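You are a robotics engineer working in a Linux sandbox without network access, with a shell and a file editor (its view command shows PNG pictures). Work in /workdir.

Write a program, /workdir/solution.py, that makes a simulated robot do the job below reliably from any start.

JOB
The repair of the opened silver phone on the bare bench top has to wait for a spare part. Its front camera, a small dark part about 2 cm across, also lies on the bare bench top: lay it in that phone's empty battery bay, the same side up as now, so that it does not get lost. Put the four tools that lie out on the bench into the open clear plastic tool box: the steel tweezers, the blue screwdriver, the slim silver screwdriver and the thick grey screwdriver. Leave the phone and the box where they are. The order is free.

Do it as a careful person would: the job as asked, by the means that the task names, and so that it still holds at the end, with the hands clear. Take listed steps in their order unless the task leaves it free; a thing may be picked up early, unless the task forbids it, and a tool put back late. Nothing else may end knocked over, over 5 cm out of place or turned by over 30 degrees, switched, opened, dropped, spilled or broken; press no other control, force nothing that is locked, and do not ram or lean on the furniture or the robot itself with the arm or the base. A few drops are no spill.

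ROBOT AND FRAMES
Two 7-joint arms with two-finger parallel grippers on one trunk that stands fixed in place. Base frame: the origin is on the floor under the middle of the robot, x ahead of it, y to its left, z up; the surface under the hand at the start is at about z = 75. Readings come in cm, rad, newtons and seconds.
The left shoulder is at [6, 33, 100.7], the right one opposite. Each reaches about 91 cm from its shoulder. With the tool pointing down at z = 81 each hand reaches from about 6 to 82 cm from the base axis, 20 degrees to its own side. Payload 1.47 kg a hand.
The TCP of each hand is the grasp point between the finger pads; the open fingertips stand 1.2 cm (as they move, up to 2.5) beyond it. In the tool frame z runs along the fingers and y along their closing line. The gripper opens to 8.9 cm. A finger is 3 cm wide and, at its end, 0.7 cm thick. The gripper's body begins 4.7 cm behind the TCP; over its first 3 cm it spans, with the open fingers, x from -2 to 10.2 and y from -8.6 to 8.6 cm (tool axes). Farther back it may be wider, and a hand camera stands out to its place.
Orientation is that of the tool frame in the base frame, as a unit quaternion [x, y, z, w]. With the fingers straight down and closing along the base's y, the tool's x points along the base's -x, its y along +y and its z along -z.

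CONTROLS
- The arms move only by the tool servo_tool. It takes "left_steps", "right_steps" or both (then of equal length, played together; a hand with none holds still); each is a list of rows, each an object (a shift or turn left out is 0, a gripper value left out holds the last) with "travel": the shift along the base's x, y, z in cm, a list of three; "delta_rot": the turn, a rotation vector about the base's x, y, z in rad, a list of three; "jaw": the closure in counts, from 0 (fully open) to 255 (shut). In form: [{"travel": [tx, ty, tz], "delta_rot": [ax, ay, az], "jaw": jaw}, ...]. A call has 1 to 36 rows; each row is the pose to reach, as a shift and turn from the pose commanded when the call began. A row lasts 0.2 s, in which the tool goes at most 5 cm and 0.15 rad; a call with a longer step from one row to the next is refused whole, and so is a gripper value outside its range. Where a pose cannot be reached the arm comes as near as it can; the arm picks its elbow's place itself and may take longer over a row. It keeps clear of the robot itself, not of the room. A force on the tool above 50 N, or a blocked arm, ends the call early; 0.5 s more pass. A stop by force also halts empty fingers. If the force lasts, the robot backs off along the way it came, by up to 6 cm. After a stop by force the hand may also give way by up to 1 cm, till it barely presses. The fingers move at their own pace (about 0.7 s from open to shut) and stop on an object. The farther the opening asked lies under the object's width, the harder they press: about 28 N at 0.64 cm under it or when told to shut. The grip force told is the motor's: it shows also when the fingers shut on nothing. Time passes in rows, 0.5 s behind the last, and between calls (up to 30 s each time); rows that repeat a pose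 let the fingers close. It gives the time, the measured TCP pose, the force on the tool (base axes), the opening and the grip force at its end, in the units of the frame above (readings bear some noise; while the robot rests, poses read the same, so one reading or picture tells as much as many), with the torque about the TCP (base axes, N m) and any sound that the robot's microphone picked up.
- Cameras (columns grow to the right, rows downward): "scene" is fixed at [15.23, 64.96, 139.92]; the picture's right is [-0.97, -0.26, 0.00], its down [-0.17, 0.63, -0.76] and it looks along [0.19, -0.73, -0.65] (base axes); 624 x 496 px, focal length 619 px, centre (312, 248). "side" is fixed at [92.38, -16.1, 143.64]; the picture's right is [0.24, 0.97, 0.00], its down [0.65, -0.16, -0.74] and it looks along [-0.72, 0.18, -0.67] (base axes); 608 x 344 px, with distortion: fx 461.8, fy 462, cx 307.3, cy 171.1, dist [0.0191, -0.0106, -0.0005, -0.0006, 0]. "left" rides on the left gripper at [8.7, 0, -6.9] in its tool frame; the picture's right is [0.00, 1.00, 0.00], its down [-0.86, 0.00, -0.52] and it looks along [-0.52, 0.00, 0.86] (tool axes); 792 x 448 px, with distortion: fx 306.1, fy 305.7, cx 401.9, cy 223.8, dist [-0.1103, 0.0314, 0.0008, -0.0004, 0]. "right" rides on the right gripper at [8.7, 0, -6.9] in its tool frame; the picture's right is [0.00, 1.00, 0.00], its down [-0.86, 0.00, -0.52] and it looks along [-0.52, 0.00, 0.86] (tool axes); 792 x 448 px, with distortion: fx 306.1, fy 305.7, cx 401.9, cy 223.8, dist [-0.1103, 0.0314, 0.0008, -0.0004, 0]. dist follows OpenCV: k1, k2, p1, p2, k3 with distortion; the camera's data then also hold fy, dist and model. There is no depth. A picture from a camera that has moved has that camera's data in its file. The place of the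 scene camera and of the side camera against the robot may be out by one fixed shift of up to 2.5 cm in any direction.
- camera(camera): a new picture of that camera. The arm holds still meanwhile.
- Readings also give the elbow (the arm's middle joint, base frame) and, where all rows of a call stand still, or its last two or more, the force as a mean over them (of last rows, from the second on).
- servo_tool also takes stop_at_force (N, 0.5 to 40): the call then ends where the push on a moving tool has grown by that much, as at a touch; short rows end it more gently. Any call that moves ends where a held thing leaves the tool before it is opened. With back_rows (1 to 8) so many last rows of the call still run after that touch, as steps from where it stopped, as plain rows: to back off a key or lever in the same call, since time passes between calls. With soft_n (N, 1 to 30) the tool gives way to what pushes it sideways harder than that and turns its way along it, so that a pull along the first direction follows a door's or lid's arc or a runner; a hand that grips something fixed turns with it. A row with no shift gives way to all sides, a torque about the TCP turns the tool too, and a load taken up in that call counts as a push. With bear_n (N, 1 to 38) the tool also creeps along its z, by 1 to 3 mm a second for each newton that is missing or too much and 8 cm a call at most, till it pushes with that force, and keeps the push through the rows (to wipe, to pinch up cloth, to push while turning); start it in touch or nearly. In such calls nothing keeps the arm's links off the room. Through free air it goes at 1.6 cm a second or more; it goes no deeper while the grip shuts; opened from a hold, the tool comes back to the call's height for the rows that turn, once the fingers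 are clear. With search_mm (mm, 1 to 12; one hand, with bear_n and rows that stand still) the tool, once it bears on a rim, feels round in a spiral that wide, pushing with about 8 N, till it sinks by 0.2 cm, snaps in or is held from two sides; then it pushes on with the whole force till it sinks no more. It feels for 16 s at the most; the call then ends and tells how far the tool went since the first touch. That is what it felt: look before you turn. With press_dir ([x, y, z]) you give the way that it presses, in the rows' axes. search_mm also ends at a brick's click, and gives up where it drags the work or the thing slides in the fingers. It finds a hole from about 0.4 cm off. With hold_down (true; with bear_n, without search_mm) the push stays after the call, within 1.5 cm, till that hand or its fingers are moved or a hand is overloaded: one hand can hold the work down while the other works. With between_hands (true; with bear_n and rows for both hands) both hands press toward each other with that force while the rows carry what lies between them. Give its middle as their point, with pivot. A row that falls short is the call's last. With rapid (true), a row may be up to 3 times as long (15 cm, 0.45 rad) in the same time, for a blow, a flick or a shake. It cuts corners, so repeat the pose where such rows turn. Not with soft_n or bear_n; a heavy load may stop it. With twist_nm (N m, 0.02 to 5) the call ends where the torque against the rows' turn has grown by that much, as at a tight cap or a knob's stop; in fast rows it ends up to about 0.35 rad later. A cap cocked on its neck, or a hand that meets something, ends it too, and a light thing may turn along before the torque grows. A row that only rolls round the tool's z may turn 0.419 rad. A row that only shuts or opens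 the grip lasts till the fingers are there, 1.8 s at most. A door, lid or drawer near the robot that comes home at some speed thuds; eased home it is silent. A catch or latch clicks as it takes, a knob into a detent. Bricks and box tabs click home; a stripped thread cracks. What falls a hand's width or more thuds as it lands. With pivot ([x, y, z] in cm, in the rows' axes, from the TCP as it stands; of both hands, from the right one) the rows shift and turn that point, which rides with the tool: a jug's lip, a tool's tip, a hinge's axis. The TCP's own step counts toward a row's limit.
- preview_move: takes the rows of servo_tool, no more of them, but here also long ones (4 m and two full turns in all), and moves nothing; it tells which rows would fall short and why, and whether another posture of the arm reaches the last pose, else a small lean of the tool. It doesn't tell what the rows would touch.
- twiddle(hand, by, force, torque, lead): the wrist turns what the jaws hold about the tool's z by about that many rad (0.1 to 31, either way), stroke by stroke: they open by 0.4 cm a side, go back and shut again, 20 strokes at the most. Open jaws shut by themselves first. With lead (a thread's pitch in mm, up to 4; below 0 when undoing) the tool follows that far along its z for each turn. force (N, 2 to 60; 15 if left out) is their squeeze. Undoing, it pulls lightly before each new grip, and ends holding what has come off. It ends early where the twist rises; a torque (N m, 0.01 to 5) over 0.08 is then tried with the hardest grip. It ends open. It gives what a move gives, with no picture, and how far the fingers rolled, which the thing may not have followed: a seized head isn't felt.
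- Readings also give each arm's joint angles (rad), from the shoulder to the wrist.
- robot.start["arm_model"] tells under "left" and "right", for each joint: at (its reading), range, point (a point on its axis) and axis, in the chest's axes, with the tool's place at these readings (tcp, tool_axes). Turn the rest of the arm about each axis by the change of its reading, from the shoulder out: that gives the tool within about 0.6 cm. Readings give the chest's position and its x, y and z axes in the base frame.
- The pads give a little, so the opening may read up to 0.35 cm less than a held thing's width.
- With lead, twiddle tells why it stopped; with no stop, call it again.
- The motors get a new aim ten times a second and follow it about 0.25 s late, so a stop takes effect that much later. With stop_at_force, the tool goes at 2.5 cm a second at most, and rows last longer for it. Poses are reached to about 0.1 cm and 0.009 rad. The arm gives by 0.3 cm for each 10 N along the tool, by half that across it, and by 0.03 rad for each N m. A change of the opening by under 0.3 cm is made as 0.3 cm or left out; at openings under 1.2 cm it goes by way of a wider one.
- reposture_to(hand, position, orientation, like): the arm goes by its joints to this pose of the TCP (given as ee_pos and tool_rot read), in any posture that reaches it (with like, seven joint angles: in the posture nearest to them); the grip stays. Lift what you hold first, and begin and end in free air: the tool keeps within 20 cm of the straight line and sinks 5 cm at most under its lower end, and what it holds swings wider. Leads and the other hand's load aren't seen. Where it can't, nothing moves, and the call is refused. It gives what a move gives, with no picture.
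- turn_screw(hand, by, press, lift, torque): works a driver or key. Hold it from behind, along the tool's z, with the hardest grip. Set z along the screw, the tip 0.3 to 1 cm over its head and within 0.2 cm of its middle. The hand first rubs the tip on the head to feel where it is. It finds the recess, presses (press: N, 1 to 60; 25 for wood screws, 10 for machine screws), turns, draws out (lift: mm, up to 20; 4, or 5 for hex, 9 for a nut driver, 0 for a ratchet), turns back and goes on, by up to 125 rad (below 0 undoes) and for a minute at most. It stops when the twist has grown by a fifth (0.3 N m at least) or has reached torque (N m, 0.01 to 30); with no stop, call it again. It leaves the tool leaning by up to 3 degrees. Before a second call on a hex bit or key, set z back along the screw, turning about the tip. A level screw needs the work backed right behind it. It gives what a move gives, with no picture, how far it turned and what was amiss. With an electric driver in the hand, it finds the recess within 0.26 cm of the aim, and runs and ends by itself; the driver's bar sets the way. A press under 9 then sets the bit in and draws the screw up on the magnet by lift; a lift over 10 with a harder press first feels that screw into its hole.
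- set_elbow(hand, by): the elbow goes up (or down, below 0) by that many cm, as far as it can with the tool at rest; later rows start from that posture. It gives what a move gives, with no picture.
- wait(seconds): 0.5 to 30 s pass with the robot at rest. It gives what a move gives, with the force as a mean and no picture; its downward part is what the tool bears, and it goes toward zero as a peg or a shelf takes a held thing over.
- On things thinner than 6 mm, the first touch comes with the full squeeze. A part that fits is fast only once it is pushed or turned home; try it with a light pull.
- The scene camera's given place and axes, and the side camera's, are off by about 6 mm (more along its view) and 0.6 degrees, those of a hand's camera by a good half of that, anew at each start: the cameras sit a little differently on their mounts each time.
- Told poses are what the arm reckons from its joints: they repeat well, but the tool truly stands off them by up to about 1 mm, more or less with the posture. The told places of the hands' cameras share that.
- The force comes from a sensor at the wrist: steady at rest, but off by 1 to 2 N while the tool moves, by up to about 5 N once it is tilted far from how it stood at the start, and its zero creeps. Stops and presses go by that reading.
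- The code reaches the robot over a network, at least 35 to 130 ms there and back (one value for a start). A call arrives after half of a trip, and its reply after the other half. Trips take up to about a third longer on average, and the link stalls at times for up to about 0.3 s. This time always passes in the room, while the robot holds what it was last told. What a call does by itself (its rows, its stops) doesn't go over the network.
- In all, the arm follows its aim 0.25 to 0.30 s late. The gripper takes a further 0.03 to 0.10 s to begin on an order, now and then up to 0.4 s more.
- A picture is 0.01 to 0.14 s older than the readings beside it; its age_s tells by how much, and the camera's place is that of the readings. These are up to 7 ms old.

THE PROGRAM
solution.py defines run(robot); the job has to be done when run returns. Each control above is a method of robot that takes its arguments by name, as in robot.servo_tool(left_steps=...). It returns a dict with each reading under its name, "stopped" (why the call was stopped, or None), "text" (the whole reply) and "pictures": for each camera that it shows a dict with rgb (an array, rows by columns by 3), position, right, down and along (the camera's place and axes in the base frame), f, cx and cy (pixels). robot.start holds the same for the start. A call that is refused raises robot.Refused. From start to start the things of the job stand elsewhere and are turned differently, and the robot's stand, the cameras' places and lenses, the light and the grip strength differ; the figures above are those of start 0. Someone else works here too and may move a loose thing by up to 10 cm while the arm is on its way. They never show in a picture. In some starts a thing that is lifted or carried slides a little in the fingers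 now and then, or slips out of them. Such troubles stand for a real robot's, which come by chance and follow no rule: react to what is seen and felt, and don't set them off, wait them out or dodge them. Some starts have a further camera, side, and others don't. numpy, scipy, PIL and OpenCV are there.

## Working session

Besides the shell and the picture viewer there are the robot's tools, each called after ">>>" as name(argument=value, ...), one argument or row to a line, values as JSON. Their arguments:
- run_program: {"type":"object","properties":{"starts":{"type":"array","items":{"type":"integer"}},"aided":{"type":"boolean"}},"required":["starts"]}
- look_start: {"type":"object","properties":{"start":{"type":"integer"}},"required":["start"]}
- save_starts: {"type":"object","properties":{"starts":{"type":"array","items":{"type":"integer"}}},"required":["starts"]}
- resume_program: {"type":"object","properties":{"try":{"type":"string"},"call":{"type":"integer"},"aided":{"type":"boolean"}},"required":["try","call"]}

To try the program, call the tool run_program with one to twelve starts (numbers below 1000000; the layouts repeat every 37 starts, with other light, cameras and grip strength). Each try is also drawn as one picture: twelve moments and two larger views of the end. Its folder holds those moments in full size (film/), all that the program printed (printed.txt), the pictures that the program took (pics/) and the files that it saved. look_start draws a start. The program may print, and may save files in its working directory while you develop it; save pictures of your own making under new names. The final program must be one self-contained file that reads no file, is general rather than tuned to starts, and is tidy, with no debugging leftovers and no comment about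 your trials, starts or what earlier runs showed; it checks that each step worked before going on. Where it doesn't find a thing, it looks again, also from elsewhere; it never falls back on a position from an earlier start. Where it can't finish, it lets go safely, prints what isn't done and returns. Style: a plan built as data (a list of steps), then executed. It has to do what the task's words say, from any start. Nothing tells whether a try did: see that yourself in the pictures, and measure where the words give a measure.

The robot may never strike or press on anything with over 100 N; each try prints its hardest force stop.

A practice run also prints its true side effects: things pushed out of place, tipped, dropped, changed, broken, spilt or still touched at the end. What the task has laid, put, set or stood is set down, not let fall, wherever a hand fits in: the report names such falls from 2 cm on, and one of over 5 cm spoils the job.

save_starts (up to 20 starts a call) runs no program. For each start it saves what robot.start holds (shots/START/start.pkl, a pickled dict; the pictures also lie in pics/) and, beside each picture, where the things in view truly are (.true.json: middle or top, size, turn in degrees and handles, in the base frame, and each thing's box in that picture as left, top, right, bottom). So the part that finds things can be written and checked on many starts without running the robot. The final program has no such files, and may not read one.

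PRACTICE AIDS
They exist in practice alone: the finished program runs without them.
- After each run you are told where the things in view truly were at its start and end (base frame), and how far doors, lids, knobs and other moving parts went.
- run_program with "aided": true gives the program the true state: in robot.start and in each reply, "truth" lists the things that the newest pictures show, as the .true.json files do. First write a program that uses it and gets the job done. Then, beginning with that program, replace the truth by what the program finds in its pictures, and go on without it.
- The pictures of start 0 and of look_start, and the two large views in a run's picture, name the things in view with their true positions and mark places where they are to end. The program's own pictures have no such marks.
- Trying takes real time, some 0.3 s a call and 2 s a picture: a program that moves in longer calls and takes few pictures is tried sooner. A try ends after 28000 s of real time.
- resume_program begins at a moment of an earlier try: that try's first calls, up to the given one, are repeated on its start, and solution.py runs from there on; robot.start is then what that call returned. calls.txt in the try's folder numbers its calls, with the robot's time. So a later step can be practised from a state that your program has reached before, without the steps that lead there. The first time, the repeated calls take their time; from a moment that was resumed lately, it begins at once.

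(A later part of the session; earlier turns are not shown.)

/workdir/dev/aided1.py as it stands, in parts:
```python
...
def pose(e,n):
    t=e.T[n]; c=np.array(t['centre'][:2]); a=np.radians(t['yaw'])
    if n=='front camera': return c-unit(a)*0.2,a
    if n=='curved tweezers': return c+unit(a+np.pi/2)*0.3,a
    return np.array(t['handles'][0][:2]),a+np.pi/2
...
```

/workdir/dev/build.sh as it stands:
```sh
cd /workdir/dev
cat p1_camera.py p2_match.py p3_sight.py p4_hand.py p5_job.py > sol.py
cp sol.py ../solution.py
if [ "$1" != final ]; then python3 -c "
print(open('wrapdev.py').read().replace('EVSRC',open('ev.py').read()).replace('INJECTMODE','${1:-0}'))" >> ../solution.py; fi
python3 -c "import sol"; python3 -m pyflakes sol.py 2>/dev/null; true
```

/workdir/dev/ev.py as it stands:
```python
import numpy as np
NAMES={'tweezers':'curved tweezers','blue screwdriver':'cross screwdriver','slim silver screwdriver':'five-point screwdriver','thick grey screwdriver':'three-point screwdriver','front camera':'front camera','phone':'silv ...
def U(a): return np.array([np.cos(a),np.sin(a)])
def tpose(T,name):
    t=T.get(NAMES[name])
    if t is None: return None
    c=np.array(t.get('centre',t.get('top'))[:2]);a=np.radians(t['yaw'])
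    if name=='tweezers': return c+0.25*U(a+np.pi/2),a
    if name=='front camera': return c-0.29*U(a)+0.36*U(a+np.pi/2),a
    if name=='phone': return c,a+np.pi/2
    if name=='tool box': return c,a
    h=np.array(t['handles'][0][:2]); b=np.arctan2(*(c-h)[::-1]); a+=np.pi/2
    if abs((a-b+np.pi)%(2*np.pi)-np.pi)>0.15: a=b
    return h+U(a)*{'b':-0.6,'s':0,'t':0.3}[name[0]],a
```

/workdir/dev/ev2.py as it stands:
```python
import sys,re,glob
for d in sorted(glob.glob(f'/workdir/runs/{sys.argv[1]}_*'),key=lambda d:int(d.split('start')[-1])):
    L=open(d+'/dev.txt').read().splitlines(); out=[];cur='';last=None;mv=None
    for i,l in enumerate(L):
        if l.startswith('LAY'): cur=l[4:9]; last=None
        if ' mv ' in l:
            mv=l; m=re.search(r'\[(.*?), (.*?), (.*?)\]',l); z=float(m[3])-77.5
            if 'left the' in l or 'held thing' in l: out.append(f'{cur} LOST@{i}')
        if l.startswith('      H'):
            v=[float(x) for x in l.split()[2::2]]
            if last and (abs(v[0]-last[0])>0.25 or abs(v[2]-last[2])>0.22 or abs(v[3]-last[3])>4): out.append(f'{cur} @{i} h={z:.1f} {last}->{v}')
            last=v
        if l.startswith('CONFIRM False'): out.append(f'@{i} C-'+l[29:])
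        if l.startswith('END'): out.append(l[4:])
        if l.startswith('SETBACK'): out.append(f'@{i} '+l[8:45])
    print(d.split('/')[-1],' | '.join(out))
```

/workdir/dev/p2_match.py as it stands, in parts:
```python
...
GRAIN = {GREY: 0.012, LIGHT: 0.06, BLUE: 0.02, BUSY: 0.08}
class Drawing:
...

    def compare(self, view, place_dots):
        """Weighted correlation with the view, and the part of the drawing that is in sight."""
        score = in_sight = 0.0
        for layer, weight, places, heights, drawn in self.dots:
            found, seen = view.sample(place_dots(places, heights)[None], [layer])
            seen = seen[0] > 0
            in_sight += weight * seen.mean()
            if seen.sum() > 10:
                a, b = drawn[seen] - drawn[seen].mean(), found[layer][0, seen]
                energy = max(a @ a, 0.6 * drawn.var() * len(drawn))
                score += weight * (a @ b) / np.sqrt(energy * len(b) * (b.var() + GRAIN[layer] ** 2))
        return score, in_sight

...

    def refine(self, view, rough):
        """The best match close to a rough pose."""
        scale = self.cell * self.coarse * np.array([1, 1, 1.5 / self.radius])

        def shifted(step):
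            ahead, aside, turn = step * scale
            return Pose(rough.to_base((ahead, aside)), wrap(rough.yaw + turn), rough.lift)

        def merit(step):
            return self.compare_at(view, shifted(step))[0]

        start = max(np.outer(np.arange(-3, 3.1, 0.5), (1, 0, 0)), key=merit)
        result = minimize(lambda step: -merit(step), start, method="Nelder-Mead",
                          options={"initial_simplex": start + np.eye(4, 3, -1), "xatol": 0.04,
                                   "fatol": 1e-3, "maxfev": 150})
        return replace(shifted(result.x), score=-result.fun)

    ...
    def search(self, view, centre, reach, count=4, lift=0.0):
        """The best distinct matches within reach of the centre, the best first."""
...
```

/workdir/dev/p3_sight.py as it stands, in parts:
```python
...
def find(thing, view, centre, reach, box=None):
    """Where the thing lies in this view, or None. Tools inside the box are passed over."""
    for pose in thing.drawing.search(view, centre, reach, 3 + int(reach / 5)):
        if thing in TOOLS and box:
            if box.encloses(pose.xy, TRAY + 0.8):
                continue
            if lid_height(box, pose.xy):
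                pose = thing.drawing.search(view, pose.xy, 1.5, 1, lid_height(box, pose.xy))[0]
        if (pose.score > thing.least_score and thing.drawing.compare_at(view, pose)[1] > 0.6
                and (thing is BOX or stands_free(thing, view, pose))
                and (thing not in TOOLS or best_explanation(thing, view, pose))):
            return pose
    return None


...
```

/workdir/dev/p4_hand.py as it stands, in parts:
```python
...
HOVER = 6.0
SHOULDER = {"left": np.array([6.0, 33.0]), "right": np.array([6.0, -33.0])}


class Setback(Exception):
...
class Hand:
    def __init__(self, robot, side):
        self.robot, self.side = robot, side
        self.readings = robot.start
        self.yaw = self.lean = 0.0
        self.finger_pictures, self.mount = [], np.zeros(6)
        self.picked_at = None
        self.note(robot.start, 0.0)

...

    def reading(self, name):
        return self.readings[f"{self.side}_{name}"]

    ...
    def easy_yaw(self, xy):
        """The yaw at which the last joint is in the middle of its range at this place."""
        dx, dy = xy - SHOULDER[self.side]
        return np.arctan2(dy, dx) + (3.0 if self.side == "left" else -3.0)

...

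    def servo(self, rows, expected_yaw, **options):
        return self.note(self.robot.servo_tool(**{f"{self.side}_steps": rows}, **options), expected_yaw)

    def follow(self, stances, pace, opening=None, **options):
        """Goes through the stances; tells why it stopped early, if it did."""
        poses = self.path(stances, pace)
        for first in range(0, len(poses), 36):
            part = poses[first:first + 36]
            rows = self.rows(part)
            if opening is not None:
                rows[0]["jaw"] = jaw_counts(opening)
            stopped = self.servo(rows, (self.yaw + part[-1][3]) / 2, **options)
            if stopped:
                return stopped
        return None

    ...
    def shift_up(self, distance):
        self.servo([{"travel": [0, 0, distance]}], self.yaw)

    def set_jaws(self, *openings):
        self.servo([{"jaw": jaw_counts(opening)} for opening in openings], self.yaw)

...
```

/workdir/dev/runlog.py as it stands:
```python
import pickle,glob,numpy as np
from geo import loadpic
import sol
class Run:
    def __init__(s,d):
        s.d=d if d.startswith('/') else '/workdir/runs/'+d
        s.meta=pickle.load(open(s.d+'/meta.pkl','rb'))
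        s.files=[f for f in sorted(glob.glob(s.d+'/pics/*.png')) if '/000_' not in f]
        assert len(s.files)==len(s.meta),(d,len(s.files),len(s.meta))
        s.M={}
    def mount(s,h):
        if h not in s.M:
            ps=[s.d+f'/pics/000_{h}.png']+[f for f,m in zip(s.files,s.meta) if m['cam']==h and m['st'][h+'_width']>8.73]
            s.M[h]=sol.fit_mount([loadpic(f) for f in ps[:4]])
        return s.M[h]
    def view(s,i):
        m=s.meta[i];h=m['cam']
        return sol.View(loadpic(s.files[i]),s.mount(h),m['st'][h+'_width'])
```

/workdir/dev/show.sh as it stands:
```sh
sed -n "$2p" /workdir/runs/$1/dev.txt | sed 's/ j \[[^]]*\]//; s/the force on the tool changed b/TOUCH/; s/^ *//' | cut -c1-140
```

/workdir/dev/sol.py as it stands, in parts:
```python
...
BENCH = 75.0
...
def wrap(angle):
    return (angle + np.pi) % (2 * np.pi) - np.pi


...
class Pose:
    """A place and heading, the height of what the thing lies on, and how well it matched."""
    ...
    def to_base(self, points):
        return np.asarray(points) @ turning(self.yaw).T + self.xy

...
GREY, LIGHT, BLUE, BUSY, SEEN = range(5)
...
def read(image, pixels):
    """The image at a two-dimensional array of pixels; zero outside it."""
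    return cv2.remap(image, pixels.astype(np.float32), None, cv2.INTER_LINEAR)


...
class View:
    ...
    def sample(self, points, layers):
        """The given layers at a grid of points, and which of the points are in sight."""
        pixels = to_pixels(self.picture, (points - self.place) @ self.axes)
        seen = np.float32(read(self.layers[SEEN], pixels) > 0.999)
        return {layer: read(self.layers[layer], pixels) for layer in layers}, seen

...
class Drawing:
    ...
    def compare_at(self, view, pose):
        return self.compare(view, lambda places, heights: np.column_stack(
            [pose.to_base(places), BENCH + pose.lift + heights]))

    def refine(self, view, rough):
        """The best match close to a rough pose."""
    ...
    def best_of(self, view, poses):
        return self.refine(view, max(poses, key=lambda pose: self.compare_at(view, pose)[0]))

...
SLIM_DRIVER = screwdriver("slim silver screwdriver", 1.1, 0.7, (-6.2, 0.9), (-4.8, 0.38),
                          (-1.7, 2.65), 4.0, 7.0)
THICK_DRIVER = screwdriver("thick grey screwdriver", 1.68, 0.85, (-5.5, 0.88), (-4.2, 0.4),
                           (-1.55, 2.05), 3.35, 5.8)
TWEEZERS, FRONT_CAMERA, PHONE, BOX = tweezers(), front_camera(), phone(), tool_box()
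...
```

View /workdir/pics/m.png

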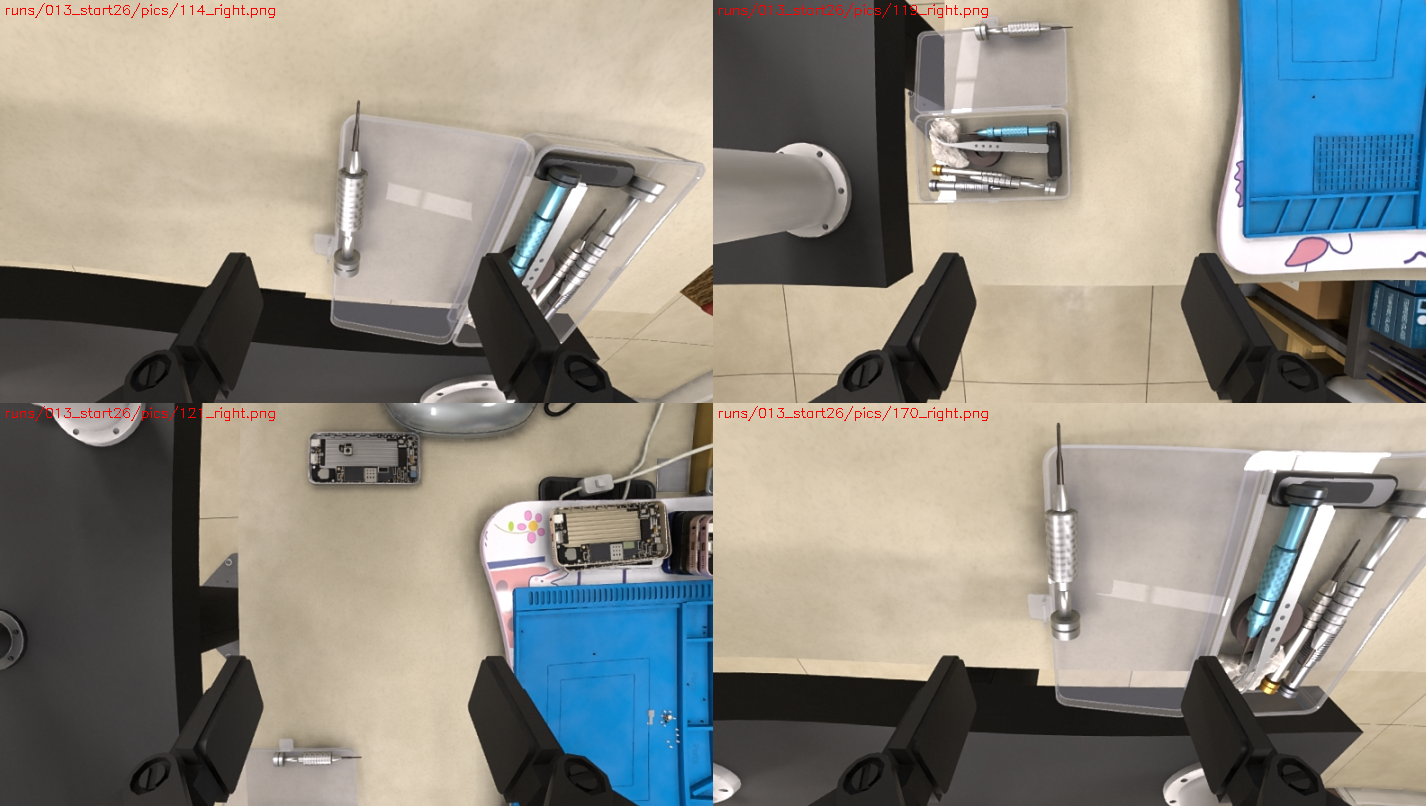

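```bash
cd /workdir/dev && cat > t11.py <<'E'
from runlog import *
from sol import *
from ev import tpose
import copy
def sheets(t,v,p):
    out=[]
    for d in t.drawing.dots:
        D=copy.copy(t.drawing); D.dots=[(d[0],1.0,*d[2:])]; out.append('GLBU'[d[0]]+'%.2f'%D.compare_at(v,p)[0])
    return ' '.join(out)
if __name__=='__main__':
  R=Run('013_start26')
  for i in (0,1,22,23,25,26,47):
    v=R.view(i); T=R.meta[i]['T']; box=Pose(*tpose(T,'tool box')); P=Pose(*tpose(T,THICK_DRIVER.name)); P.lift=0.7
    p=THICK_DRIVER.drawing.refine(v,P)
    in_line = [Pose(p.to_base((shift, 0)), p.yaw + turn, p.lift) for shift, turn in product(np.arange(-6, 6.1, 0.3), (0, np.pi))]
    print(i,'%.2f'%p.score,sheets(THICK_DRIVER,v,p),end=' | ')
    for o in (TWEEZERS,SLIM_DRIVER):
        q=o.drawing.best_of(v,in_line); print(o.name[:4],'%.2f'%q.score,sheets(o,v,q),end=' | ')
    print()
E
python3 t11.py; cd ..; python3 - <<'E'
import re,glob,collections,numpy as np
S=collections.defaultdict(list)
for f in glob.glob('runs/0[01][0-9]_*/dev.txt'):
    if int(f.split('/')[1][:3])<10 or 'start26' in f: continue
    for l in open(f):
        m=re.match(r'  find (.*?) (\d+) \(.*s=(\S+)\s+err\((.*?),(.*?),(.*?)\)',l)
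        if m: S[m[1],m[2],abs(float(m[4]))+abs(float(m[5]))<2].append(float(m[3]))
for k in sorted(S): print(k,len(S[k]),np.percentile(S[k],[0,10,50,100]).round(2))
E
bash dev/show.sh 013_start9 30,41
```

```text
0 0.58 G0.41 U0.68 L0.83 | twee 0.44 G0.49 L0.26 | slim 0.54 G0.44 U0.62 L0.68 | 
1 0.42 G0.62 U0.41 L0.02 | twee 0.46 G0.54 L0.14 | slim 0.41 G0.64 U0.35 L0.01 | 
22 0.00 G0.00 U0.00 L0.00 | twee 0.00 G0.00 L0.00 | slim 0.20 G0.31 U0.21 L0.00 | 
23 0.54 G0.39 U0.65 L0.73 | twee 0.46 G0.47 L0.44 | slim 0.58 G0.55 U0.51 L0.72 | 
25 0.59 G0.43 U0.74 L0.77 | twee 0.52 G0.55 L0.44 | slim 0.57 G0.52 U0.57 L0.70 | 
26 0.60 G0.47 U0.67 L0.77 | twee 0.47 G0.51 L0.30 | slim 0.51 G0.47 U0.44 L0.67 | 
47 0.56 G0.40 U0.71 L0.75 | twee 0.46 G0.47 L0.39 | slim 0.58 G0.52 U0.54 L0.75 | 
('blue screwdriver', '2', True) 25 [0.73 0.76 0.77 0.8 ]
('blue screwdriver', '25', True) 29 [0.74 0.76 0.81 0.82]
('front camera', '13', True) 2 [0.85 0.86 0.88 0.92]
('front camera', '2', True) 14 [0.72 0.82 0.93 0.93]
('front camera', '25', True) 21 [0.83 0.87 0.91 0.95]
('phone', '2', True) 19 [0.73 0.73 0.76 0.76]
('phone', '25', True) 18 [0.77 0.78 0.79 0.8 ]
('slim silver screwdriver', '2', True) 6 [0.77 0.77 0.78 0.78]
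('slim silver screwdriver', '25', True) 13 [0.78 0.78 0.79 0.82]
('thick grey screwdriver', '2', True) 9 [0.76 0.76 0.77 0.79]
('thick grey screwdriver', '25', True) 16 [0.75 0.78 0.78 0.8 ]
('tool box', '2', True) 55 [0.82 0.82 0.84 0.88]
('tool box', '25', False) 15 [0.45 0.45 0.45 0.55]
('tool box', '25', True) 29 [0.77 0.8  0.81 0.86]
('tweezers', '2', False) 9 [0.63 0.63 0.63 0.63]
('tweezers', '2', True) 9 [0.85 0.91 0.93 0.94]
('tweezers', '25', False) 5 [0.62 0.62 0.62 0.68]
('tweezers', '25', True) 11 [0.8  0.81 0.89 0.92]
mv 44.3 l [38.12, 11.0, 83.53] yaw 48 w 2.75 g 0.1 F [-0.1, -0.3, 0.6] 
mv 45.5 l [38.21, 10.77, 80.32] yaw 47 w 2.75 g 0.1 F [-0.2, -0.4, 0.8] 
pic 4 pick:front camera
mv 47.6 l [38.2, 10.86, 78.1] yaw 47 w 2.75 g 0.0 F [-0.5, -0.1, 0.5] 
mv 49.9 l [38.19, 10.91, 77.51] yaw 47 w 2.75 g 0.0 F [-0.1, -0.6, 0.5]  TOUCH
mv 52.3 l [38.27, 10.76, 77.79] yaw 47 w 0.0 g 20.9 F [-1.6, -0.7, 7.4] 
H slide -0.09 side 0.19 dz -0.09 tilt 0
mv 53.1 l [38.27, 10.76, 77.79] yaw 47 w 0.0 g 20.4 F [-1.4, -1.1, 6.0] 
H slide -0.09 side 0.19 dz -0.09 tilt 0
mv 54.9 l [38.33, 10.74, 77.87] yaw 47 w 0.65 g 0.0 F [0.0, -0.3, 2.9] 
mv 56.6 l [38.22, 10.79, 83.32] yaw 47 w 0.65 g 0.0 F [-0.2, -0.6, 0.1] 
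SETBACK the fingers did not close on the front camera
```

```bash
cd /workdir && cat > dev/ev3.py <<'E'
import re,glob,sys
for f in sorted(glob.glob('/workdir/runs/0[0-9][0-9]_*/dev.txt')):
    if int(f.split('/')[3][:3])<int(sys.argv[1]): continue
    prev=None
    for l in open(f):
        m=re.match(r'\s+mv (\S+) l \[.*?, .*?, (.*?)\] yaw (\S+) w (\S+) g (\S+) F \[.*?, .*?, (.*?)\]',l)
        if m:
            v=[float(x) for x in m.groups()]
            if prev and prev[4]<4 and v[4]>4: print(f.split('/')[3],'z %.2f F %.1f w %.2f -> dt %.1f dz %.2f w %.2f g %.0f F %.1f'%(prev[1],prev[5],prev[3],v[0]-prev[0],v[1]-prev[1],v[3],v[4],v[5]))
            prev=v
E
python3 dev/ev3.py 7; sed -n 20,30p runs/013_start9/dev.txt | cut -c1-110
```

```text
007_start2 z 77.50 F -0.1 w 2.75 -> dt 2.0 dz 0.12 w 1.05 g 26 F 2.6
007_start5 z 77.55 F 0.4 w 1.96 -> dt 1.5 dz 0.02 w 0.97 g 22 F 2.4
007_start5 z 77.48 F 0.4 w 2.89 -> dt 2.2 dz 0.01 w 1.04 g 21 F 0.1
007_start7 z 77.54 F 0.3 w 2.75 -> dt 2.2 dz 0.09 w 0.95 g 28 F 3.1
008_start1 z 77.52 F 1.0 w 2.75 -> dt 2.3 dz 0.12 w 0.92 g 28 F 3.5
008_start10 z 77.51 F 0.4 w 2.84 -> dt 2.4 dz 0.11 w 1.04 g 27 F 3.7
008_start11 z 77.54 F 0.1 w 2.77 -> dt 2.2 dz 0.10 w 0.93 g 23 F 2.6
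008_start12 z 77.57 F 0.5 w 2.75 -> dt 2.0 dz 0.09 w 0.92 g 28 F 3.1
008_start13 z 77.52 F 0.5 w 2.76 -> dt 2.6 dz 0.13 w 0.91 g 28 F 3.3
008_start14 z 77.50 F 0.2 w 2.76 -> dt 3.1 dz 0.13 w 0.92 g 24 F 3.1
008_start15 z 77.53 F 0.5 w 2.76 -> dt 2.3 dz 0.12 w 1.04 g 28 F 3.0
008_start3 z 77.50 F -0.1 w 2.76 -> dt 2.3 dz 0.10 w 0.93 g 28 F 2.9
008_start4 z 77.52 F 0.3 w 2.75 -> dt 2.2 dz 0.12 w 0.92 g 28 F 3.7
008_start6 z 77.49 F 0.3 w 2.77 -> dt 2.5 dz 0.11 w 0.94 g 28 F 2.8
008_start8 z 77.50 F 0.3 w 2.76 -> dt 2.5 dz 0.12 w 0.92 g 29 F 2.9
008_start9 z 77.52 F 0.7 w 2.75 -> dt 2.5 dz 0.10 w 1.05 g 26 F 3.3
010_start12 z 77.57 F -0.1 w 2.75 -> dt 2.2 dz 0.12 w 1.04 g 27 F 2.8
010_start2 z 77.50 F 0.4 w 2.75 -> dt 2.0 dz 0.11 w 1.05 g 25 F 2.7
010_start26 z 77.56 F 0.0 w 2.75 -> dt 2.1 dz 0.07 w 1.04 g 26 F 2.4
010_start9 z 77.53 F 0.6 w 2.83 -> dt 2.6 dz 0.11 w 1.05 g 27 F 3.5
011_start0 z 77.51 F 1.1 w 2.76 -> dt 2.5 dz 0.11 w 1.04 g 27 F 3.0
011_start10 z 77.51 F 0.2 w 2.75 -> dt 2.8 dz 0.13 w 1.04 g 26 F 2.6
011_start15 z 77.51 F 0.1 w 2.76 -> dt 2.8 dz 0.13 w 1.04 g 28 F 3.4
011_start16 z 77.50 F 0.5 w 2.76 -> dt 2.5 dz 0.10 w 1.05 g 28 F 3.4
012_start16 z 77.50 F 0.1 w 2.76 -> dt 2.1 dz 0.11 w 1.05 g 27 F 3.2
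013_start18 z 77.45 F 0.6 w 2.75 -> dt 3.1 dz 0.14 w 1.04 g 28 F 2.6
013_start2 z 77.50 F 0.2 w 2.75 -> dt 2.4 dz 0.11 w 1.05 g 26 F 2.2
013_start26 z 77.52 F 0.3 w 2.75 -> dt 2.4 dz 0.11 w 1.04 g 28 F 2.5
013_start9 z 77.51 F 0.5 w 2.75 -> dt 2.4 dz 0.28 w 0.00 g 21 F 7.4
013_start9 z 77.52 F 0.4 w 2.83 -> dt 2.2 dz 0.10 w 0.92 g 27 F 3.7
  find slim silver screwdriver 25 (34.85,-15.19,3) l=0.0 s=0.81  err(-0.05,-0.19,2.9)
  find thick grey screwdriver 25 None  TRUE (35.90,-20.00,0) l=0.0 s=0.00
LAY front camera
    mv 35.5 r [41.99, -36.09, 98.5] yaw -90 w 8.88 g 0.1 F [0.1, -0.1, 0.5] j [1.0, -0.8, -1.1, 2.3, -0.3, 1.2
    mv 39.9 l [40.62, 18.79, 83.52] yaw 90 w 8.88 g 0.1 F [-0.6, -0.6, 0.4] j [-0.1, -0.1, 0.5, 2.6, 0.1, 0.7,
  pic 2 inspect:front camera
  find phone 2 (41.45,18.89,-1) l=0.0 s=0.76  err(-0.15,-0.01,-0.5)
    mv 42.6 l [38.12, 10.95, 83.55] yaw 48 w 8.88 g 0.0 F [-0.1, -0.5, 0.9] j [0.1, -0.1, 0.5, 2.5, 0.0, 0.7, 
  pic 3 pick:front camera
  find front camera 2 (38.21,10.81,-43) l=0.0 s=0.92  err(-0.05,-0.12,-1.3)
    mv 44.3 l [38.12, 11.0, 83.53] yaw 48 w 2.75 g 0.1 F [-0.1, -0.3, 0.6] j [0.1, -0.1, 0.5, 2.5, 0.0, 0.7, -
```

```bash
cd /workdir/dev && python3 - <<'E'
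import re
s=open('p2_match.py').read()
old=s[s.index("    def compare(self, view, place_dots):"):s.index("    def refine(self")]
new='''    def compare(self, view, place_dots, on_the_box=False):
        """Weighted correlation with the view, and the part of the drawing that is in sight.
        On the box, which is grey itself, greyness counts for little."""
        results, weights = [], []
        for layer, weight, places, heights, drawn in self.dots:
            found, seen = view.sample(place_dots(places, heights)[None], [layer])
            seen, correlation = seen[0] > 0, 0.0
            if seen.sum() > 10:
                a, b = drawn[seen] - drawn[seen].mean(), found[layer][0, seen]
                energy = max(a @ a, 0.6 * drawn.var() * len(drawn))
                correlation = (a @ b) / np.sqrt(energy * len(b) * (b.var() + GRAIN[layer] ** 2))
            results.append((correlation, seen.mean()))
            weights.append(weight * (0.1 if on_the_box and layer == GREY else 1))
        return np.dot(weights, results) / sum(weights)

    def compare_at(self, view, pose):
        return self.compare(view, lambda places, heights: np.column_stack(
            [pose.to_base(places), BENCH + pose.lift + heights]), pose.lift > 0.5)

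'''
s=s.replace(old,new); open('p2_match.py','w').write(s)
s=open('p3_sight.py').read()
s=s.replace("search(view, pose.xy, 1.5, 1, lid_height","search(view, pose.xy, 1.5, 2, lid_height"); open('p3_sight.py','w').write(s)
s=open('p4_hand.py').read()
old=s[s.index("        self.note(robot.start, 0.0)"):s.index("    def reading(self")]
new='''        self.note(robot.start)

    def note(self, reply):
        """Takes in a reply; the yaw is kept unwrapped, as the last joint is wound."""
        self.readings = reply
        axes = Rotation.from_quat(self.reading("tool_rot")).as_matrix()
        wound = self.easy_yaw(self.xy) + SENSE[self.side] * self.reading("joint angles")[-1]
        self.yaw = wound + wrap(np.arctan2(-axes[0, 1], axes[1, 1]) - wound)
        self.lean = np.arcsin(axes[2, 0])
        return reply["stopped"]

'''
s=s.replace(old,new)
s=s.replace('''np.array([6.0, -33.0])}
''','''np.array([6.0, -33.0])}
SENSE = {"left": 1, "right": -1}
''')
s=s.replace('''(3.0 if self.side == "left" else -3.0)''','3.0 * SENSE[self.side]')
s=s.replace('''    def servo(self, rows, expected_yaw, **options):
        return self.note(self.robot.servo_tool(**{f"{self.side}_steps": rows}, **options), expected_yaw)''','''    def servo(self, rows, **options):
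        return self.note(self.robot.servo_tool(**{f"{self.side}_steps": rows}, **options))''')
s=s.replace('''            part = poses[first:first + 36]
            rows = self.rows(part)''','''            rows = self.rows(poses[first:first + 36])''')
s=s.replace("self.servo(rows, (self.yaw + part[-1][3]) / 2, **options)","self.servo(rows, **options)")
s=s.replace("distance]}], self.yaw)","distance]}])").replace("in openings], self.yaw)","in openings])")
open('p4_hand.py','w').write(s)
E
grep -n "servo(" p4_hand.py; cd ..; python3 - <<'E'
import re,glob,numpy as np
D={'l':[], 'r':[]}
for f in glob.glob('runs/0[01][0-9]_*/dev.txt'):
    for l in open(f):
        m=re.match(r'\s+mv \S+ (\w) \[(.*?), (.*?), .*?\] yaw (\S+) .* j \[.*, (.*?)\]',l)
        if m:
            s=1 if m[1]=='l' else -1
            w=np.arctan2(float(m[3])-33*s,float(m[2])-6)+3*s+s*float(m[5])
            D[m[1]].append((np.radians(float(m[4]))-w+np.pi)%(2*np.pi)-np.pi)
for k in D: print(k,np.percentile(D[k],[0,1,5,50,95,99,100]).round(2))
E
bash dev/build.sh
```

```text
104:    def servo(self, rows, **options):
114:            stopped = self.servo(rows, **options)
141:        self.servo([{"travel": [0, 0, distance]}])
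144:        self.servo([{"jaw": jaw_counts(opening)} for opening in openings])
l [-1.06 -0.36 -0.26  0.12  0.22  0.29  0.44]
r [-1.41 -1.4  -1.02 -0.15  0.67  0.77  0.79]
```

>>> run_program(
  starts=[18,26],
  aided=true,
)

```text
start 18: the program ran to its end; ended at 251 s after 110 calls; force stops 0; side effects: none; picture: runs/014_start18/film.png
truly, at the start (base frame, cm): front camera middle [37.7, 8.6, 75.2], turned 154.0 degrees; silver housing battery bay top [41.6, 18.9, 75.1], turned -90.0 degrees; curved tweezers middle [42.4, -1.0, 75.1], turned 175.0 degrees; clear tool box top [42.1, -38.2, 75.2], turned 26.0 degrees; five-point screwdriver middle [36.2, -15.0, 75.6], turned -90.0 degrees; cross screwdriver middle [36.8, -10.0, 75.7], turned -91.0 degrees; three-point screwdriver middle [36.8, -20.0, 75.8], turned -90.0 degrees; fan rotor middle [54.7, 25.9, 115.6], turned to -0.2 degrees (shut 0.0, open 360.0); tweezer arm middle [43.3, -1.3, 75.5], turned to 3.2 degrees (shut 0.0, open 3.0); rear camera middle [48.1, 15.9, 75.3], turned -90.0 degrees; logic board middle [42.9, 17.1, 75.3], turned -90.0 degrees; fan dial middle [51.6, 33.1, 95.1], turned to 0.0 degrees (shut 0.0, open 120.0); opened phone middle [42.0, 18.0, 75.3], turned -90.0 degrees; speaker module middle [37.0, 16.0, 75.3], turned -90.0 degrees; speaker module middle [64.9, 5.6, 80.0], turned -85.0 degrees; tilting fan head middle [54.7, 28.9, 115.7], turned to -0.0 degrees (shut 0.0, open 30.0)
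truly, at the end (base frame, cm): front camera middle [39.8, 19.4, 75.3], turned 179.0 degrees; silver housing battery bay top [41.6, 18.9, 75.1], turned -90.0 degrees; curved tweezers middle [41.3, -36.6, 76.3], turned -156.0 degrees; clear tool box top [42.1, -38.0, 75.2], turned 28.0 degrees; five-point screwdriver middle [43.5, -40.5, 76.6], turned 109.0 degrees; cross screwdriver middle [42.0, -35.1, 76.8], turned 117.0 degrees; three-point screwdriver middle [43.3, -37.6, 77.0], turned 117.0 degrees; tweezer arm middle [42.2, -36.4, 76.7], turned to 3.2 degrees (shut 0.0, open 3.0); three-point screwdriver swivel middle [48.2, -35.1, 76.9], turned to -0.0 degrees (shut 0.0, open 360.0); cross screwdriver swivel middle [47.0, -32.4, 76.9], turned to 0.0 degrees (shut 0.0, open 360.0); ring magnet middle [40.5, -37.7, 75.7], turned 27.0 degrees; tool box middle [42.1, -38.1, 76.2], turned 28.0 degrees; brass-capped screwdriver middle [42.3, -40.3, 75.7], turned -70.0 degrees; cotton wad middle [36.3, -38.9, 75.8]; flat screwdriver middle [41.8, -42.2, 75.9], turned -67.0 degrees; five-point screwdriver swivel middle [49.6, -38.4, 76.1], turned to 93.0 degrees (shut 0.0, open 360.0)
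truly, parts that move: fan rotor turns from 0 (shut) to 360 (open) degrees: -0.2 at the start, -0.2 to -0.2 on the way, -0.2 at the end; tweezer arm turns from 0 (shut) to 3 (open) degrees: 3.2 at the start, -0 to 3.2 on the way, 3.2 at the end; fan dial turns from 0 (shut) to 120 (open) degrees: 0 at the start, 0 to 0 on the way, 0 at the end; tilting fan head turns from 0 (shut) to 30 (open) degrees: -0 at the start, -0 to -0 on the way, -0 at the end; tool box lid turns from 0 (shut) to 188 (open) degrees: 188 at the start, 188 to 188 on the way, 188 at the end; brass-capped screwdriver swivel turns from 0 (shut) to 360 (open) degrees: -0.1 at the start, -2.2 to 0.8 on the way, -1.9 at the end; flat screwdriver swivel turns from 0 (shut) to 360 (open) degrees: 0 at the start, -0.2 to 0 on the way, -0.1 at the end; cross screwdriver swivel turns from 0 (shut) to 360 (open) degrees: 0.1 at the start, -1.6 to 1 on the way, 0 at the end
0 lines []

start 26: the program ran to its end; ended at 294 s after 139 calls; force stops 0; side effects: none; picture: runs/014_start26/film.png
truly, at the start (base frame, cm): front camera middle [34.2, 13.3, 75.2], turned 154.0 degrees; silver housing battery bay top [41.6, 23.9, 75.1], turned -90.0 degrees; curved tweezers middle [45.1, 14.5, 75.1], turned 3.0 degrees; clear tool box top [32.3, -29.0, 75.2], turned 1.0 degrees; five-point screwdriver middle [36.2, -10.0, 75.6], turned -90.0 degrees; cross screwdriver middle [36.8, -5.0, 75.7], turned -91.0 degrees; three-point screwdriver middle [37.2, -14.9, 76.6], turned -91.0 degrees; fan rotor middle [54.7, 30.9, 115.6], turned to -0.2 degrees (shut 0.0, open 360.0); tweezer arm middle [44.1, 14.7, 75.5], turned to 3.2 degrees (shut 0.0, open 3.0); fan dial middle [51.6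, 38.1, 95.1], turned to 0.0 degrees (shut 0.0, open 120.0); logic board middle [42.9, 22.1, 75.3], turned -90.0 degrees; rear camera middle [48.1, 20.9, 75.3], turned -90.0 degrees; tilting fan head middle [54.7, 33.9, 115.7], turned to -0.0 degrees (shut 0.0, open 30.0); opened phone middle [42.0, 23.0, 75.3], turned -90.0 degrees; speaker module middle [37.0, 21.0, 75.3], turned -90.0 degrees; speaker module middle [64.9, 10.6, 80.0], turned -85.0 degrees
truly, at the end (base frame, cm): front camera middle [39.8, 24.3, 75.3], turned 178.0 degrees; silver housing battery bay top [41.6, 23.9, 75.1], turned -90.0 degrees; curved tweezers middle [32.3, -27.6, 76.3], turned 177.0 degrees; clear tool box top [32.4, -29.0, 75.2], turned 2.0 degrees; five-point screwdriver middle [32.5, -31.8, 76.6], turned 83.0 degrees; cross screwdriver middle [33.4, -26.2, 76.8], turned 92.0 degrees; three-point screwdriver middle [33.5, -29.3, 77.0], turned 88.0 degrees; three-point screwdriver swivel middle [39.0, -29.5, 76.9], turned to 71.5 degrees (shut 0.0, open 360.0); five-point screwdriver swivel middle [38.9, -32.6, 76.1], turned to 71.2 degrees (shut 0.0, open 360.0); cross screwdriver swivel middle [39.1, -26.1, 76.9], turned to 0.0 degrees (shut 0.0, open 360.0); rubber press block middle [39.4, -28.3, 75.6], turned 2.0 degrees; tweezer arm middle [33.3, -28.0, 76.7], turned to 3.2 degrees (shut 0.0, open 3.0); tool box middle [32.4, -29.1, 76.2], turned 2.0 degrees; brass-capped screwdriver middle [31.5, -31.2, 75.7], turned -96.0 degrees; flat screwdriver middle [30.3, -32.6, 75.9], turned -92.0 degrees; ring magnet middle [31.1, -28.0, 75.7], turned 1.0 degrees
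truly, parts that move: fan rotor turns from 0 (shut) to 360 (open) degrees: -0.2 at the start, -0.2 to -0.2 on the way, -0.2 at the end; tweezer arm turns from 0 (shut) to 3 (open) degrees: 3.2 at the start, -0 to 3.2 on the way, 3.2 at the end; fan dial turns from 0 (shut) to 120 (open) degrees: 0 at the start, 0 to 0 on the way, 0 at the end; tilting fan head turns from 0 (shut) to 30 (open) degrees: -0 at the start, -0 to -0 on the way, -0 at the end; three-point screwdriver swivel turns from 0 (shut) to 360 (open) degrees: -0 at the start, -0 to 77.6 on the way, 71.5 at the end; tool box lid turns from 0 (shut) to 188 (open) degrees: 188 at the start, 188 to 188 on the way, 188 at the end; flat screwdriver swivel turns from 0 (shut) to 360 (open) degrees: 0 at the start, -0.1 to 3.7 on the way, -0.1 at the end; brass-capped screwdriver swivel turns from 0 (shut) to 360 (open) degrees: -0.1 at the start, -4.6 to 1.8 on the way, -0.3 at the end
3 lines []
```

```bash
cd /workdir && python3 dev/ev2.py 014 | cut -c1-900; grep " mv .* r " runs/014_start18/dev.txt | awk 'NR%7==1' | sed 's/w .* j/j/' | cut -c1-110; grep -n "find thick" runs/014_start26/dev.txt | cut -c1-110
```

```text
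014_start18 front -1.5 0.1 179 z 75.3 t 0 | tweez -0.1 1.4 176 z 76.3 t 2 | blue  2.8 2.7 179 z 76.8 t 89 | slim  1.3 -3.1 171 z 76.6 t 94 | thick 2.2 -0.3 179 z 77.0 t 91
014_start26 @70 the tweezers had moved | @76 the tweezers lay otherwise than expec | @81 the tweezers lay otherwise than expec | thick @236 h=0.1 [0.12, -0.12, 0.61, 89.0]->[-0.22, 0.03, 0.69, 90.0] | front -1.5 0.0 178 z 75.3 t 0 | tweez -0.1 1.2 175 z 76.3 t 2 | blue  2.6 2.7 -180 z 76.8 t 89 | slim  1.3 -3.0 171 z 76.6 t 94 | thick 2.0 -0.4 176 z 77.0 t 90
    mv 16.1 r [42.1, -35.95, 98.71] yaj [0.2, -0.4, -0.5, 2.4, 0.3, 1.2, -1.8] 
    mv 85.8 r [42.28, -1.2, 80.25] yaj [0.3, 0.3, 0.4, 2.2, -0.2, 0.7, 0.9] 
    mv 111.0 r [41.35, -36.84, 78.64] yaj [-0.1, -0.0, 0.0, 2.7, -0.0, 0.5, -0.6]  the force on the tool chang
    mv 125.2 r [35.04, -10.02, 80.28] yaj [0.5, -0.0, 0.1, 2.6, 0.0, 0.6, -2.5] 
    mv 150.9 r [43.41, -34.46, 78.83] yaj [0.0, 0.0, -0.0, 2.6, -0.0, 0.5, -0.5]  the force on the tool change
    mv 165.8 r [35.02, -15.0, 80.2] yaj [0.6, -0.1, 0.0, 2.7, -0.0, 0.5, -2.6] 
    mv 191.6 r [44.32, -39.66, 78.67] yaj [-0.0, 0.1, -0.1, 2.5, 0.0, 0.5, -0.7]  the force on the tool change
    mv 206.3 r [35.94, -19.71, 80.32] yaj [0.5, -0.1, -0.1, 2.7, -0.0, 0.5, -2.7] 
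    mv 230.6 r [43.95, -37.18, 78.86] yaj [-0.0, 0.1, -0.1, 2.6, 0.0, 0.5, -0.6]  the force on the tool change
12:  find thick grey screwdriver 25 (36.12,-14.86,-6) l=0.7 s=0.73  err(-0.18,0.05,-5.3)
21:  find thick grey screwdriver 25 (35.97,-15.24,6) l=0.9 s=0.74  err(-0.33,-0.34,6.9)
200:  find thick grey screwdriver 2 (35.73,-14.29,2) l=0.6 s=0.66  err(-0.07,0.10,0.1)
230:  find thick grey screwdriver 2 (36.42,-7.58,4) l=0.0 s=0.80  err(0.22,-0.11,-0.4)
272:  find thick grey screwdriver 25 None  TRUE (34.40,-29.29,178) l=0.0 s=0.00
279:  find thick grey screwdriver 25 None  TRUE (34.40,-29.29,178) l=0.0 s=0.00
```

View /workdir/runs/014_start18/film.png

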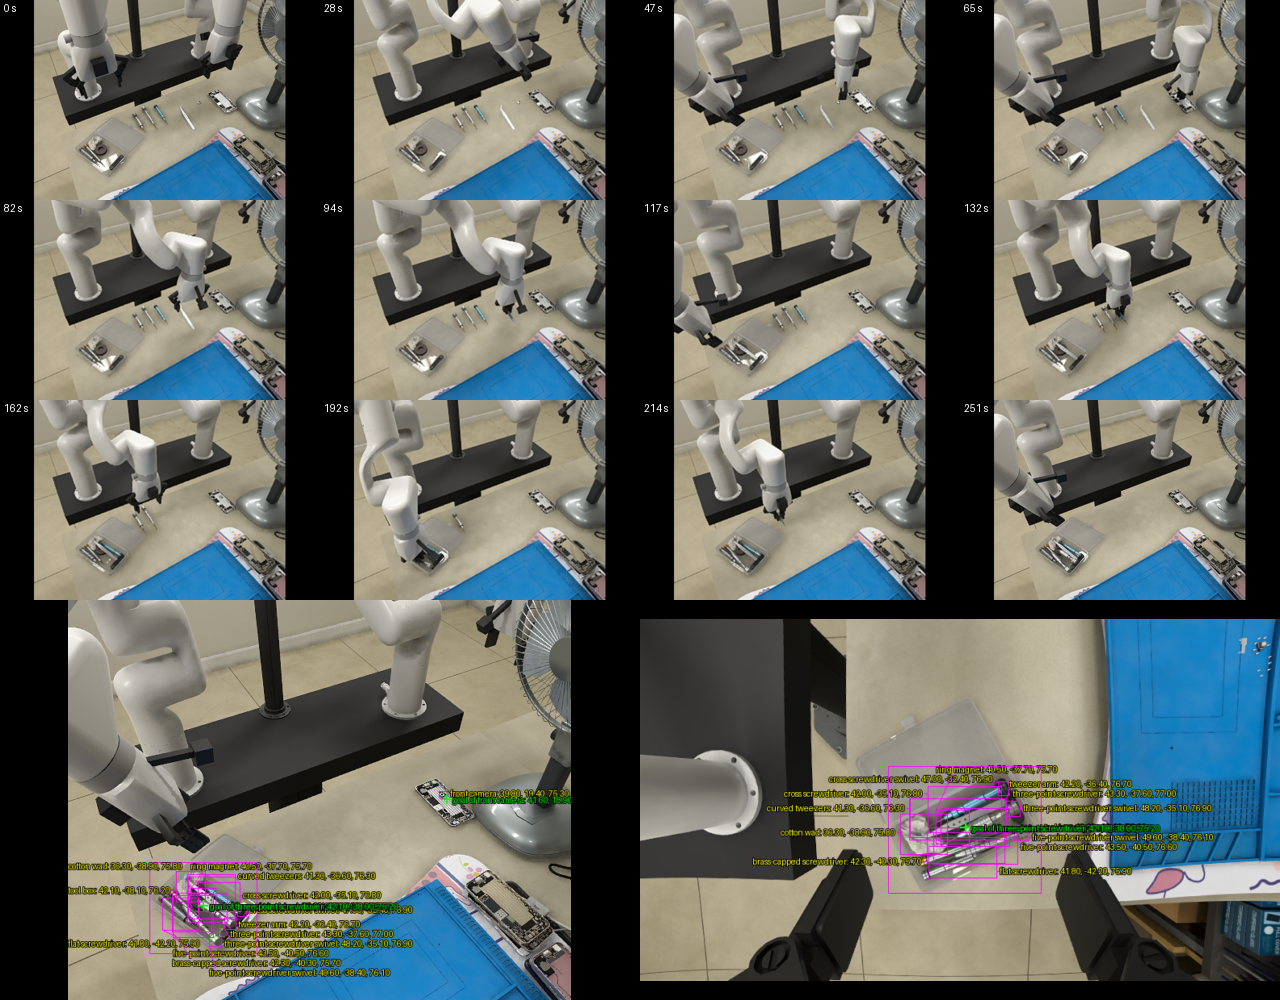

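```bash
cd /workdir && bash dev/build.sh 1
```

```text
(no output)
```

>>> run_program(
  starts=[0,10],
  aided=true,
)

```text
start 0: the program ran to its end; ended at 1349 s after 666 calls; force stops 0; side effects: curved tweezers was let fall 4 cm into its place; five-point screwdriver was let fall 3 cm into its place; three-point screwdriver was let fall 3 cm into its place; picture: runs/015_start0/film.png
truly, at the start (base frame, cm): front camera middle [34.2, 19.1, 75.2], turned -177.0 degrees; silver housing battery bay top [41.6, 28.9, 75.1], turned -90.0 degrees; curved tweezers middle [31.5, 7.9, 75.1], turned -160.0 degrees; clear tool box top [35.8, -30.6, 75.2], turned 174.0 degrees; five-point screwdriver middle [36.2, -5.0, 75.6], turned -90.0 degrees; cross screwdriver middle [36.8, 0.0, 75.7], turned -91.0 degrees; three-point screwdriver middle [36.8, -10.0, 75.8], turned -90.0 degrees; fan rotor middle [54.7, 35.9, 115.6], turned to -0.2 degrees (shut 0.0, open 360.0); tilting fan head middle [54.7, 38.9, 115.7], turned to -0.0 degrees (shut 0.0, open 30.0); flat screwdriver swivel middle [43.6, -28.2, 75.9], turned to 0.0 degrees (shut 0.0, open 360.0); flat screwdriver middle [38.3, -27.3, 75.9], turned 81.0 degrees; fan dial middle [51.6, 43.1, 95.1], turned to 0.0 degrees (shut 0.0, open 120.0); three-point screwdriver swivel middle [31.3, -10.0, 75.9], turned to -0.0 degrees (shut 0.0, open 360.0); brass-capped screwdriver swivel middle [42.8, -30.1, 75.8], turned to -0.2 degrees (shut 0.0, open 360.0); brass-capped screwdriver middle [36.9, -28.6, 75.7], turned 76.0 degrees; tool box middle [35.8, -30.5, 76.2], turned 174.0 degrees
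truly, at the end (base frame, cm): front camera middle [37.9, 25.6, 75.8], turned -179.0 degrees; silver housing battery bay top [41.7, 28.9, 75.1], turned -90.0 degrees; curved tweezers middle [34.1, -25.1, 75.1], turned -2.0 degrees; clear tool box top [35.8, -30.9, 75.2], turned 175.0 degrees; five-point screwdriver middle [35.9, -20.6, 75.6], turned -84.0 degrees; cross screwdriver middle [34.9, -33.3, 76.8], turned -95.0 degrees; three-point screwdriver middle [35.4, -23.6, 75.8], turned 88.0 degrees; cotton wad middle [41.1, -33.2, 75.9]; brass-capped screwdriver swivel middle [42.8, -30.2, 75.8], turned to 8.8 degrees (shut 0.0, open 360.0); ring magnet middle [36.9, -32.0, 75.7], turned 174.0 degrees; tool box lid middle [34.9, -41.1, 76.1], turned to 188.0 degrees (shut 0.0, open 188.0); flat screwdriver swivel middle [43.6, -28.3, 75.9], turned to 0.5 degrees (shut 0.0, open 360.0); brass-capped screwdriver middle [37.0, -28.8, 75.7], turned 76.0 degrees; tool box middle [35.8, -30.7, 76.2], turned 175.0 degrees; flat screwdriver middle [38.3, -27.5, 75.9], turned 81.0 degrees; cross screwdriver swivel middle [29.2, -32.9, 76.9], turned to 0.4 degrees (shut 0.0, open 360.0)
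truly, parts that move: fan rotor turns from 0 (shut) to 360 (open) degrees: -0.2 at the start, -0.2 to -0.2 on the way, -0.2 at the end; tilting fan head turns from 0 (shut) to 30 (open) degrees: -0 at the start, -0 to -0 on the way, -0 at the end; flat screwdriver swivel turns from 0 (shut) to 360 (open) degrees: 0 at the start, 0 to 0.5 on the way, 0.5 at the end; fan dial turns from 0 (shut) to 120 (open) degrees: 0 at the start, 0 to 0 on the way, 0 at the end; three-point screwdriver swivel turns from 0 (shut) to 360 (open) degrees: -0 at the start, -148.1 to 0.2 on the way, -144.3 at the end; brass-capped screwdriver swivel turns from 0 (shut) to 360 (open) degrees: -0.2 at the start, -0.2 to 8.8 on the way, 8.8 at the end; five-point screwdriver swivel turns from 0 (shut) to 360 (open) degrees: 0.1 at the start, -0.9 to 141.1 on the way, 36.1 at the end; tool box lid turns from 0 (shut) to 188 (open) degrees: 188 at the start, 188 to 188 on the way, 188 at the end
58 lines ['Not done: front camera into the phone.', 'Not done: tweezers into the tool box.', 'Not done: slim silver screwdriver into the tool box.', 'Not done: thick grey screwdriver into the tool box.']

start 10: the program ran to its end; ended at 814 s after 415 calls; force stops 1, the hardest at 50 N; side effects: none; picture: runs/015_start10/film.png
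truly, at the start (base frame, cm): front camera middle [39.1, 13.7, 75.2], turned 7.0 degrees; silver housing battery bay top [41.6, 23.9, 75.1], turned -90.0 degrees; curved tweezers middle [39.9, 5.0, 75.1], turned 42.0 degrees; clear tool box top [42.6, -37.2, 75.2], turned -22.0 degrees; five-point screwdriver middle [36.2, -10.0, 75.6], turned -90.0 degrees; cross screwdriver middle [36.8, -5.0, 75.7], turned -91.0 degrees; three-point screwdriver middle [36.8, -15.0, 75.8], turned -90.0 degrees; fan rotor middle [54.7, 30.9, 115.6], turned to -0.2 degrees (shut 0.0, open 360.0); tool box lid middle [46.4, -27.7, 76.2], turned to 188.0 degrees (shut 0.0, open 188.0); three-point screwdriver swivel middle [31.2, -15.0, 75.9], turned to -0.0 degrees (shut 0.0, open 360.0); tilting fan head middle [54.7, 33.9, 115.7], turned to -0.0 degrees (shut 0.0, open 30.0); five-point screwdriver swivel middle [29.7, -10.0, 75.9], turned to 0.1 degrees (shut 0.0, open 360.0); cotton wad middle [38.3, -33.4, 75.9]; cross screwdriver swivel middle [31.1, -4.9, 75.8], turned to 0.1 degrees (shut 0.0, open 360.0); ring magnet middle [41.9, -35.8, 75.7], turned -23.0 degrees; tweezer arm middle [39.0, 4.6, 75.5], turned to 3.2 degrees (shut 0.0, open 3.0)
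truly, at the end (base frame, cm): front camera middle [37.6, 20.1, 75.7], turned 1.0 degrees; silver housing battery bay top [40.0, 23.4, 75.1], turned -90.0 degrees; curved tweezers middle [43.5, -36.5, 76.3], turned 157.0 degrees; clear tool box top [42.2, -37.7, 75.2], turned -22.0 degrees; five-point screwdriver middle [41.3, -40.3, 76.5], turned 58.0 degrees; cross screwdriver middle [44.3, -35.6, 76.8], turned -111.0 degrees; three-point screwdriver middle [43.2, -38.3, 77.0], turned 68.0 degrees; tweezer arm middle [44.2, -37.1, 76.7], turned to 3.2 degrees (shut 0.0, open 3.0); ring magnet middle [41.5, -36.3, 75.7], turned -23.0 degrees; three-point screwdriver swivel middle [48.3, -40.4, 76.9], turned to 215.8 degrees (shut 0.0, open 360.0); tool box middle [42.1, -37.8, 76.2], turned -22.0 degrees; cross screwdriver swivel middle [49.7, -37.4, 76.9], turned to 36.1 degrees (shut 0.0, open 360.0); brass-capped screwdriver middle [40.6, -39.3, 75.7], turned -119.0 degrees; cotton wad middle [37.8, -33.9, 75.8]; flat screwdriver middle [38.8, -40.2, 75.9], turned -117.0 degrees; brass-capped screwdriver swivel middle [35.3, -36.3, 75.8], turned to 0.2 degrees (shut 0.0, open 360.0)
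truly, parts that move: fan rotor turns from 0 (shut) to 360 (open) degrees: -0.2 at the start, -0.2 to -0.2 on the way, -0.2 at the end; tool box lid turns from 0 (shut) to 188 (open) degrees: 188 at the start, 188 to 188 on the way, 188 at the end; three-point screwdriver swivel turns from 0 (shut) to 360 (open) degrees: -0 at the start, -0 to 239.1 on the way, 215.8 at the end; tilting fan head turns from 0 (shut) to 30 (open) degrees: -0 at the start, -0 to -0 on the way, -0 at the end; five-point screwdriver swivel turns from 0 (shut) to 360 (open) degrees: 0.1 at the start, -0 to 74.8 on the way, 71.1 at the end; cross screwdriver swivel turns from 0 (shut) to 360 (open) degrees: 0.1 at the start, -0.3 to 120.2 on the way, 36.1 at the end; tweezer arm turns from 0 (shut) to 3 (open) degrees: 3.2 at the start, -0 to 3.2 on the way, 3.2 at the end; fan dial turns from 0 (shut) to 120 (open) degrees: 0 at the start, 0 to 0 on the way, 0 at the end
20 lines ['Not done: front camera into the phone.']
```

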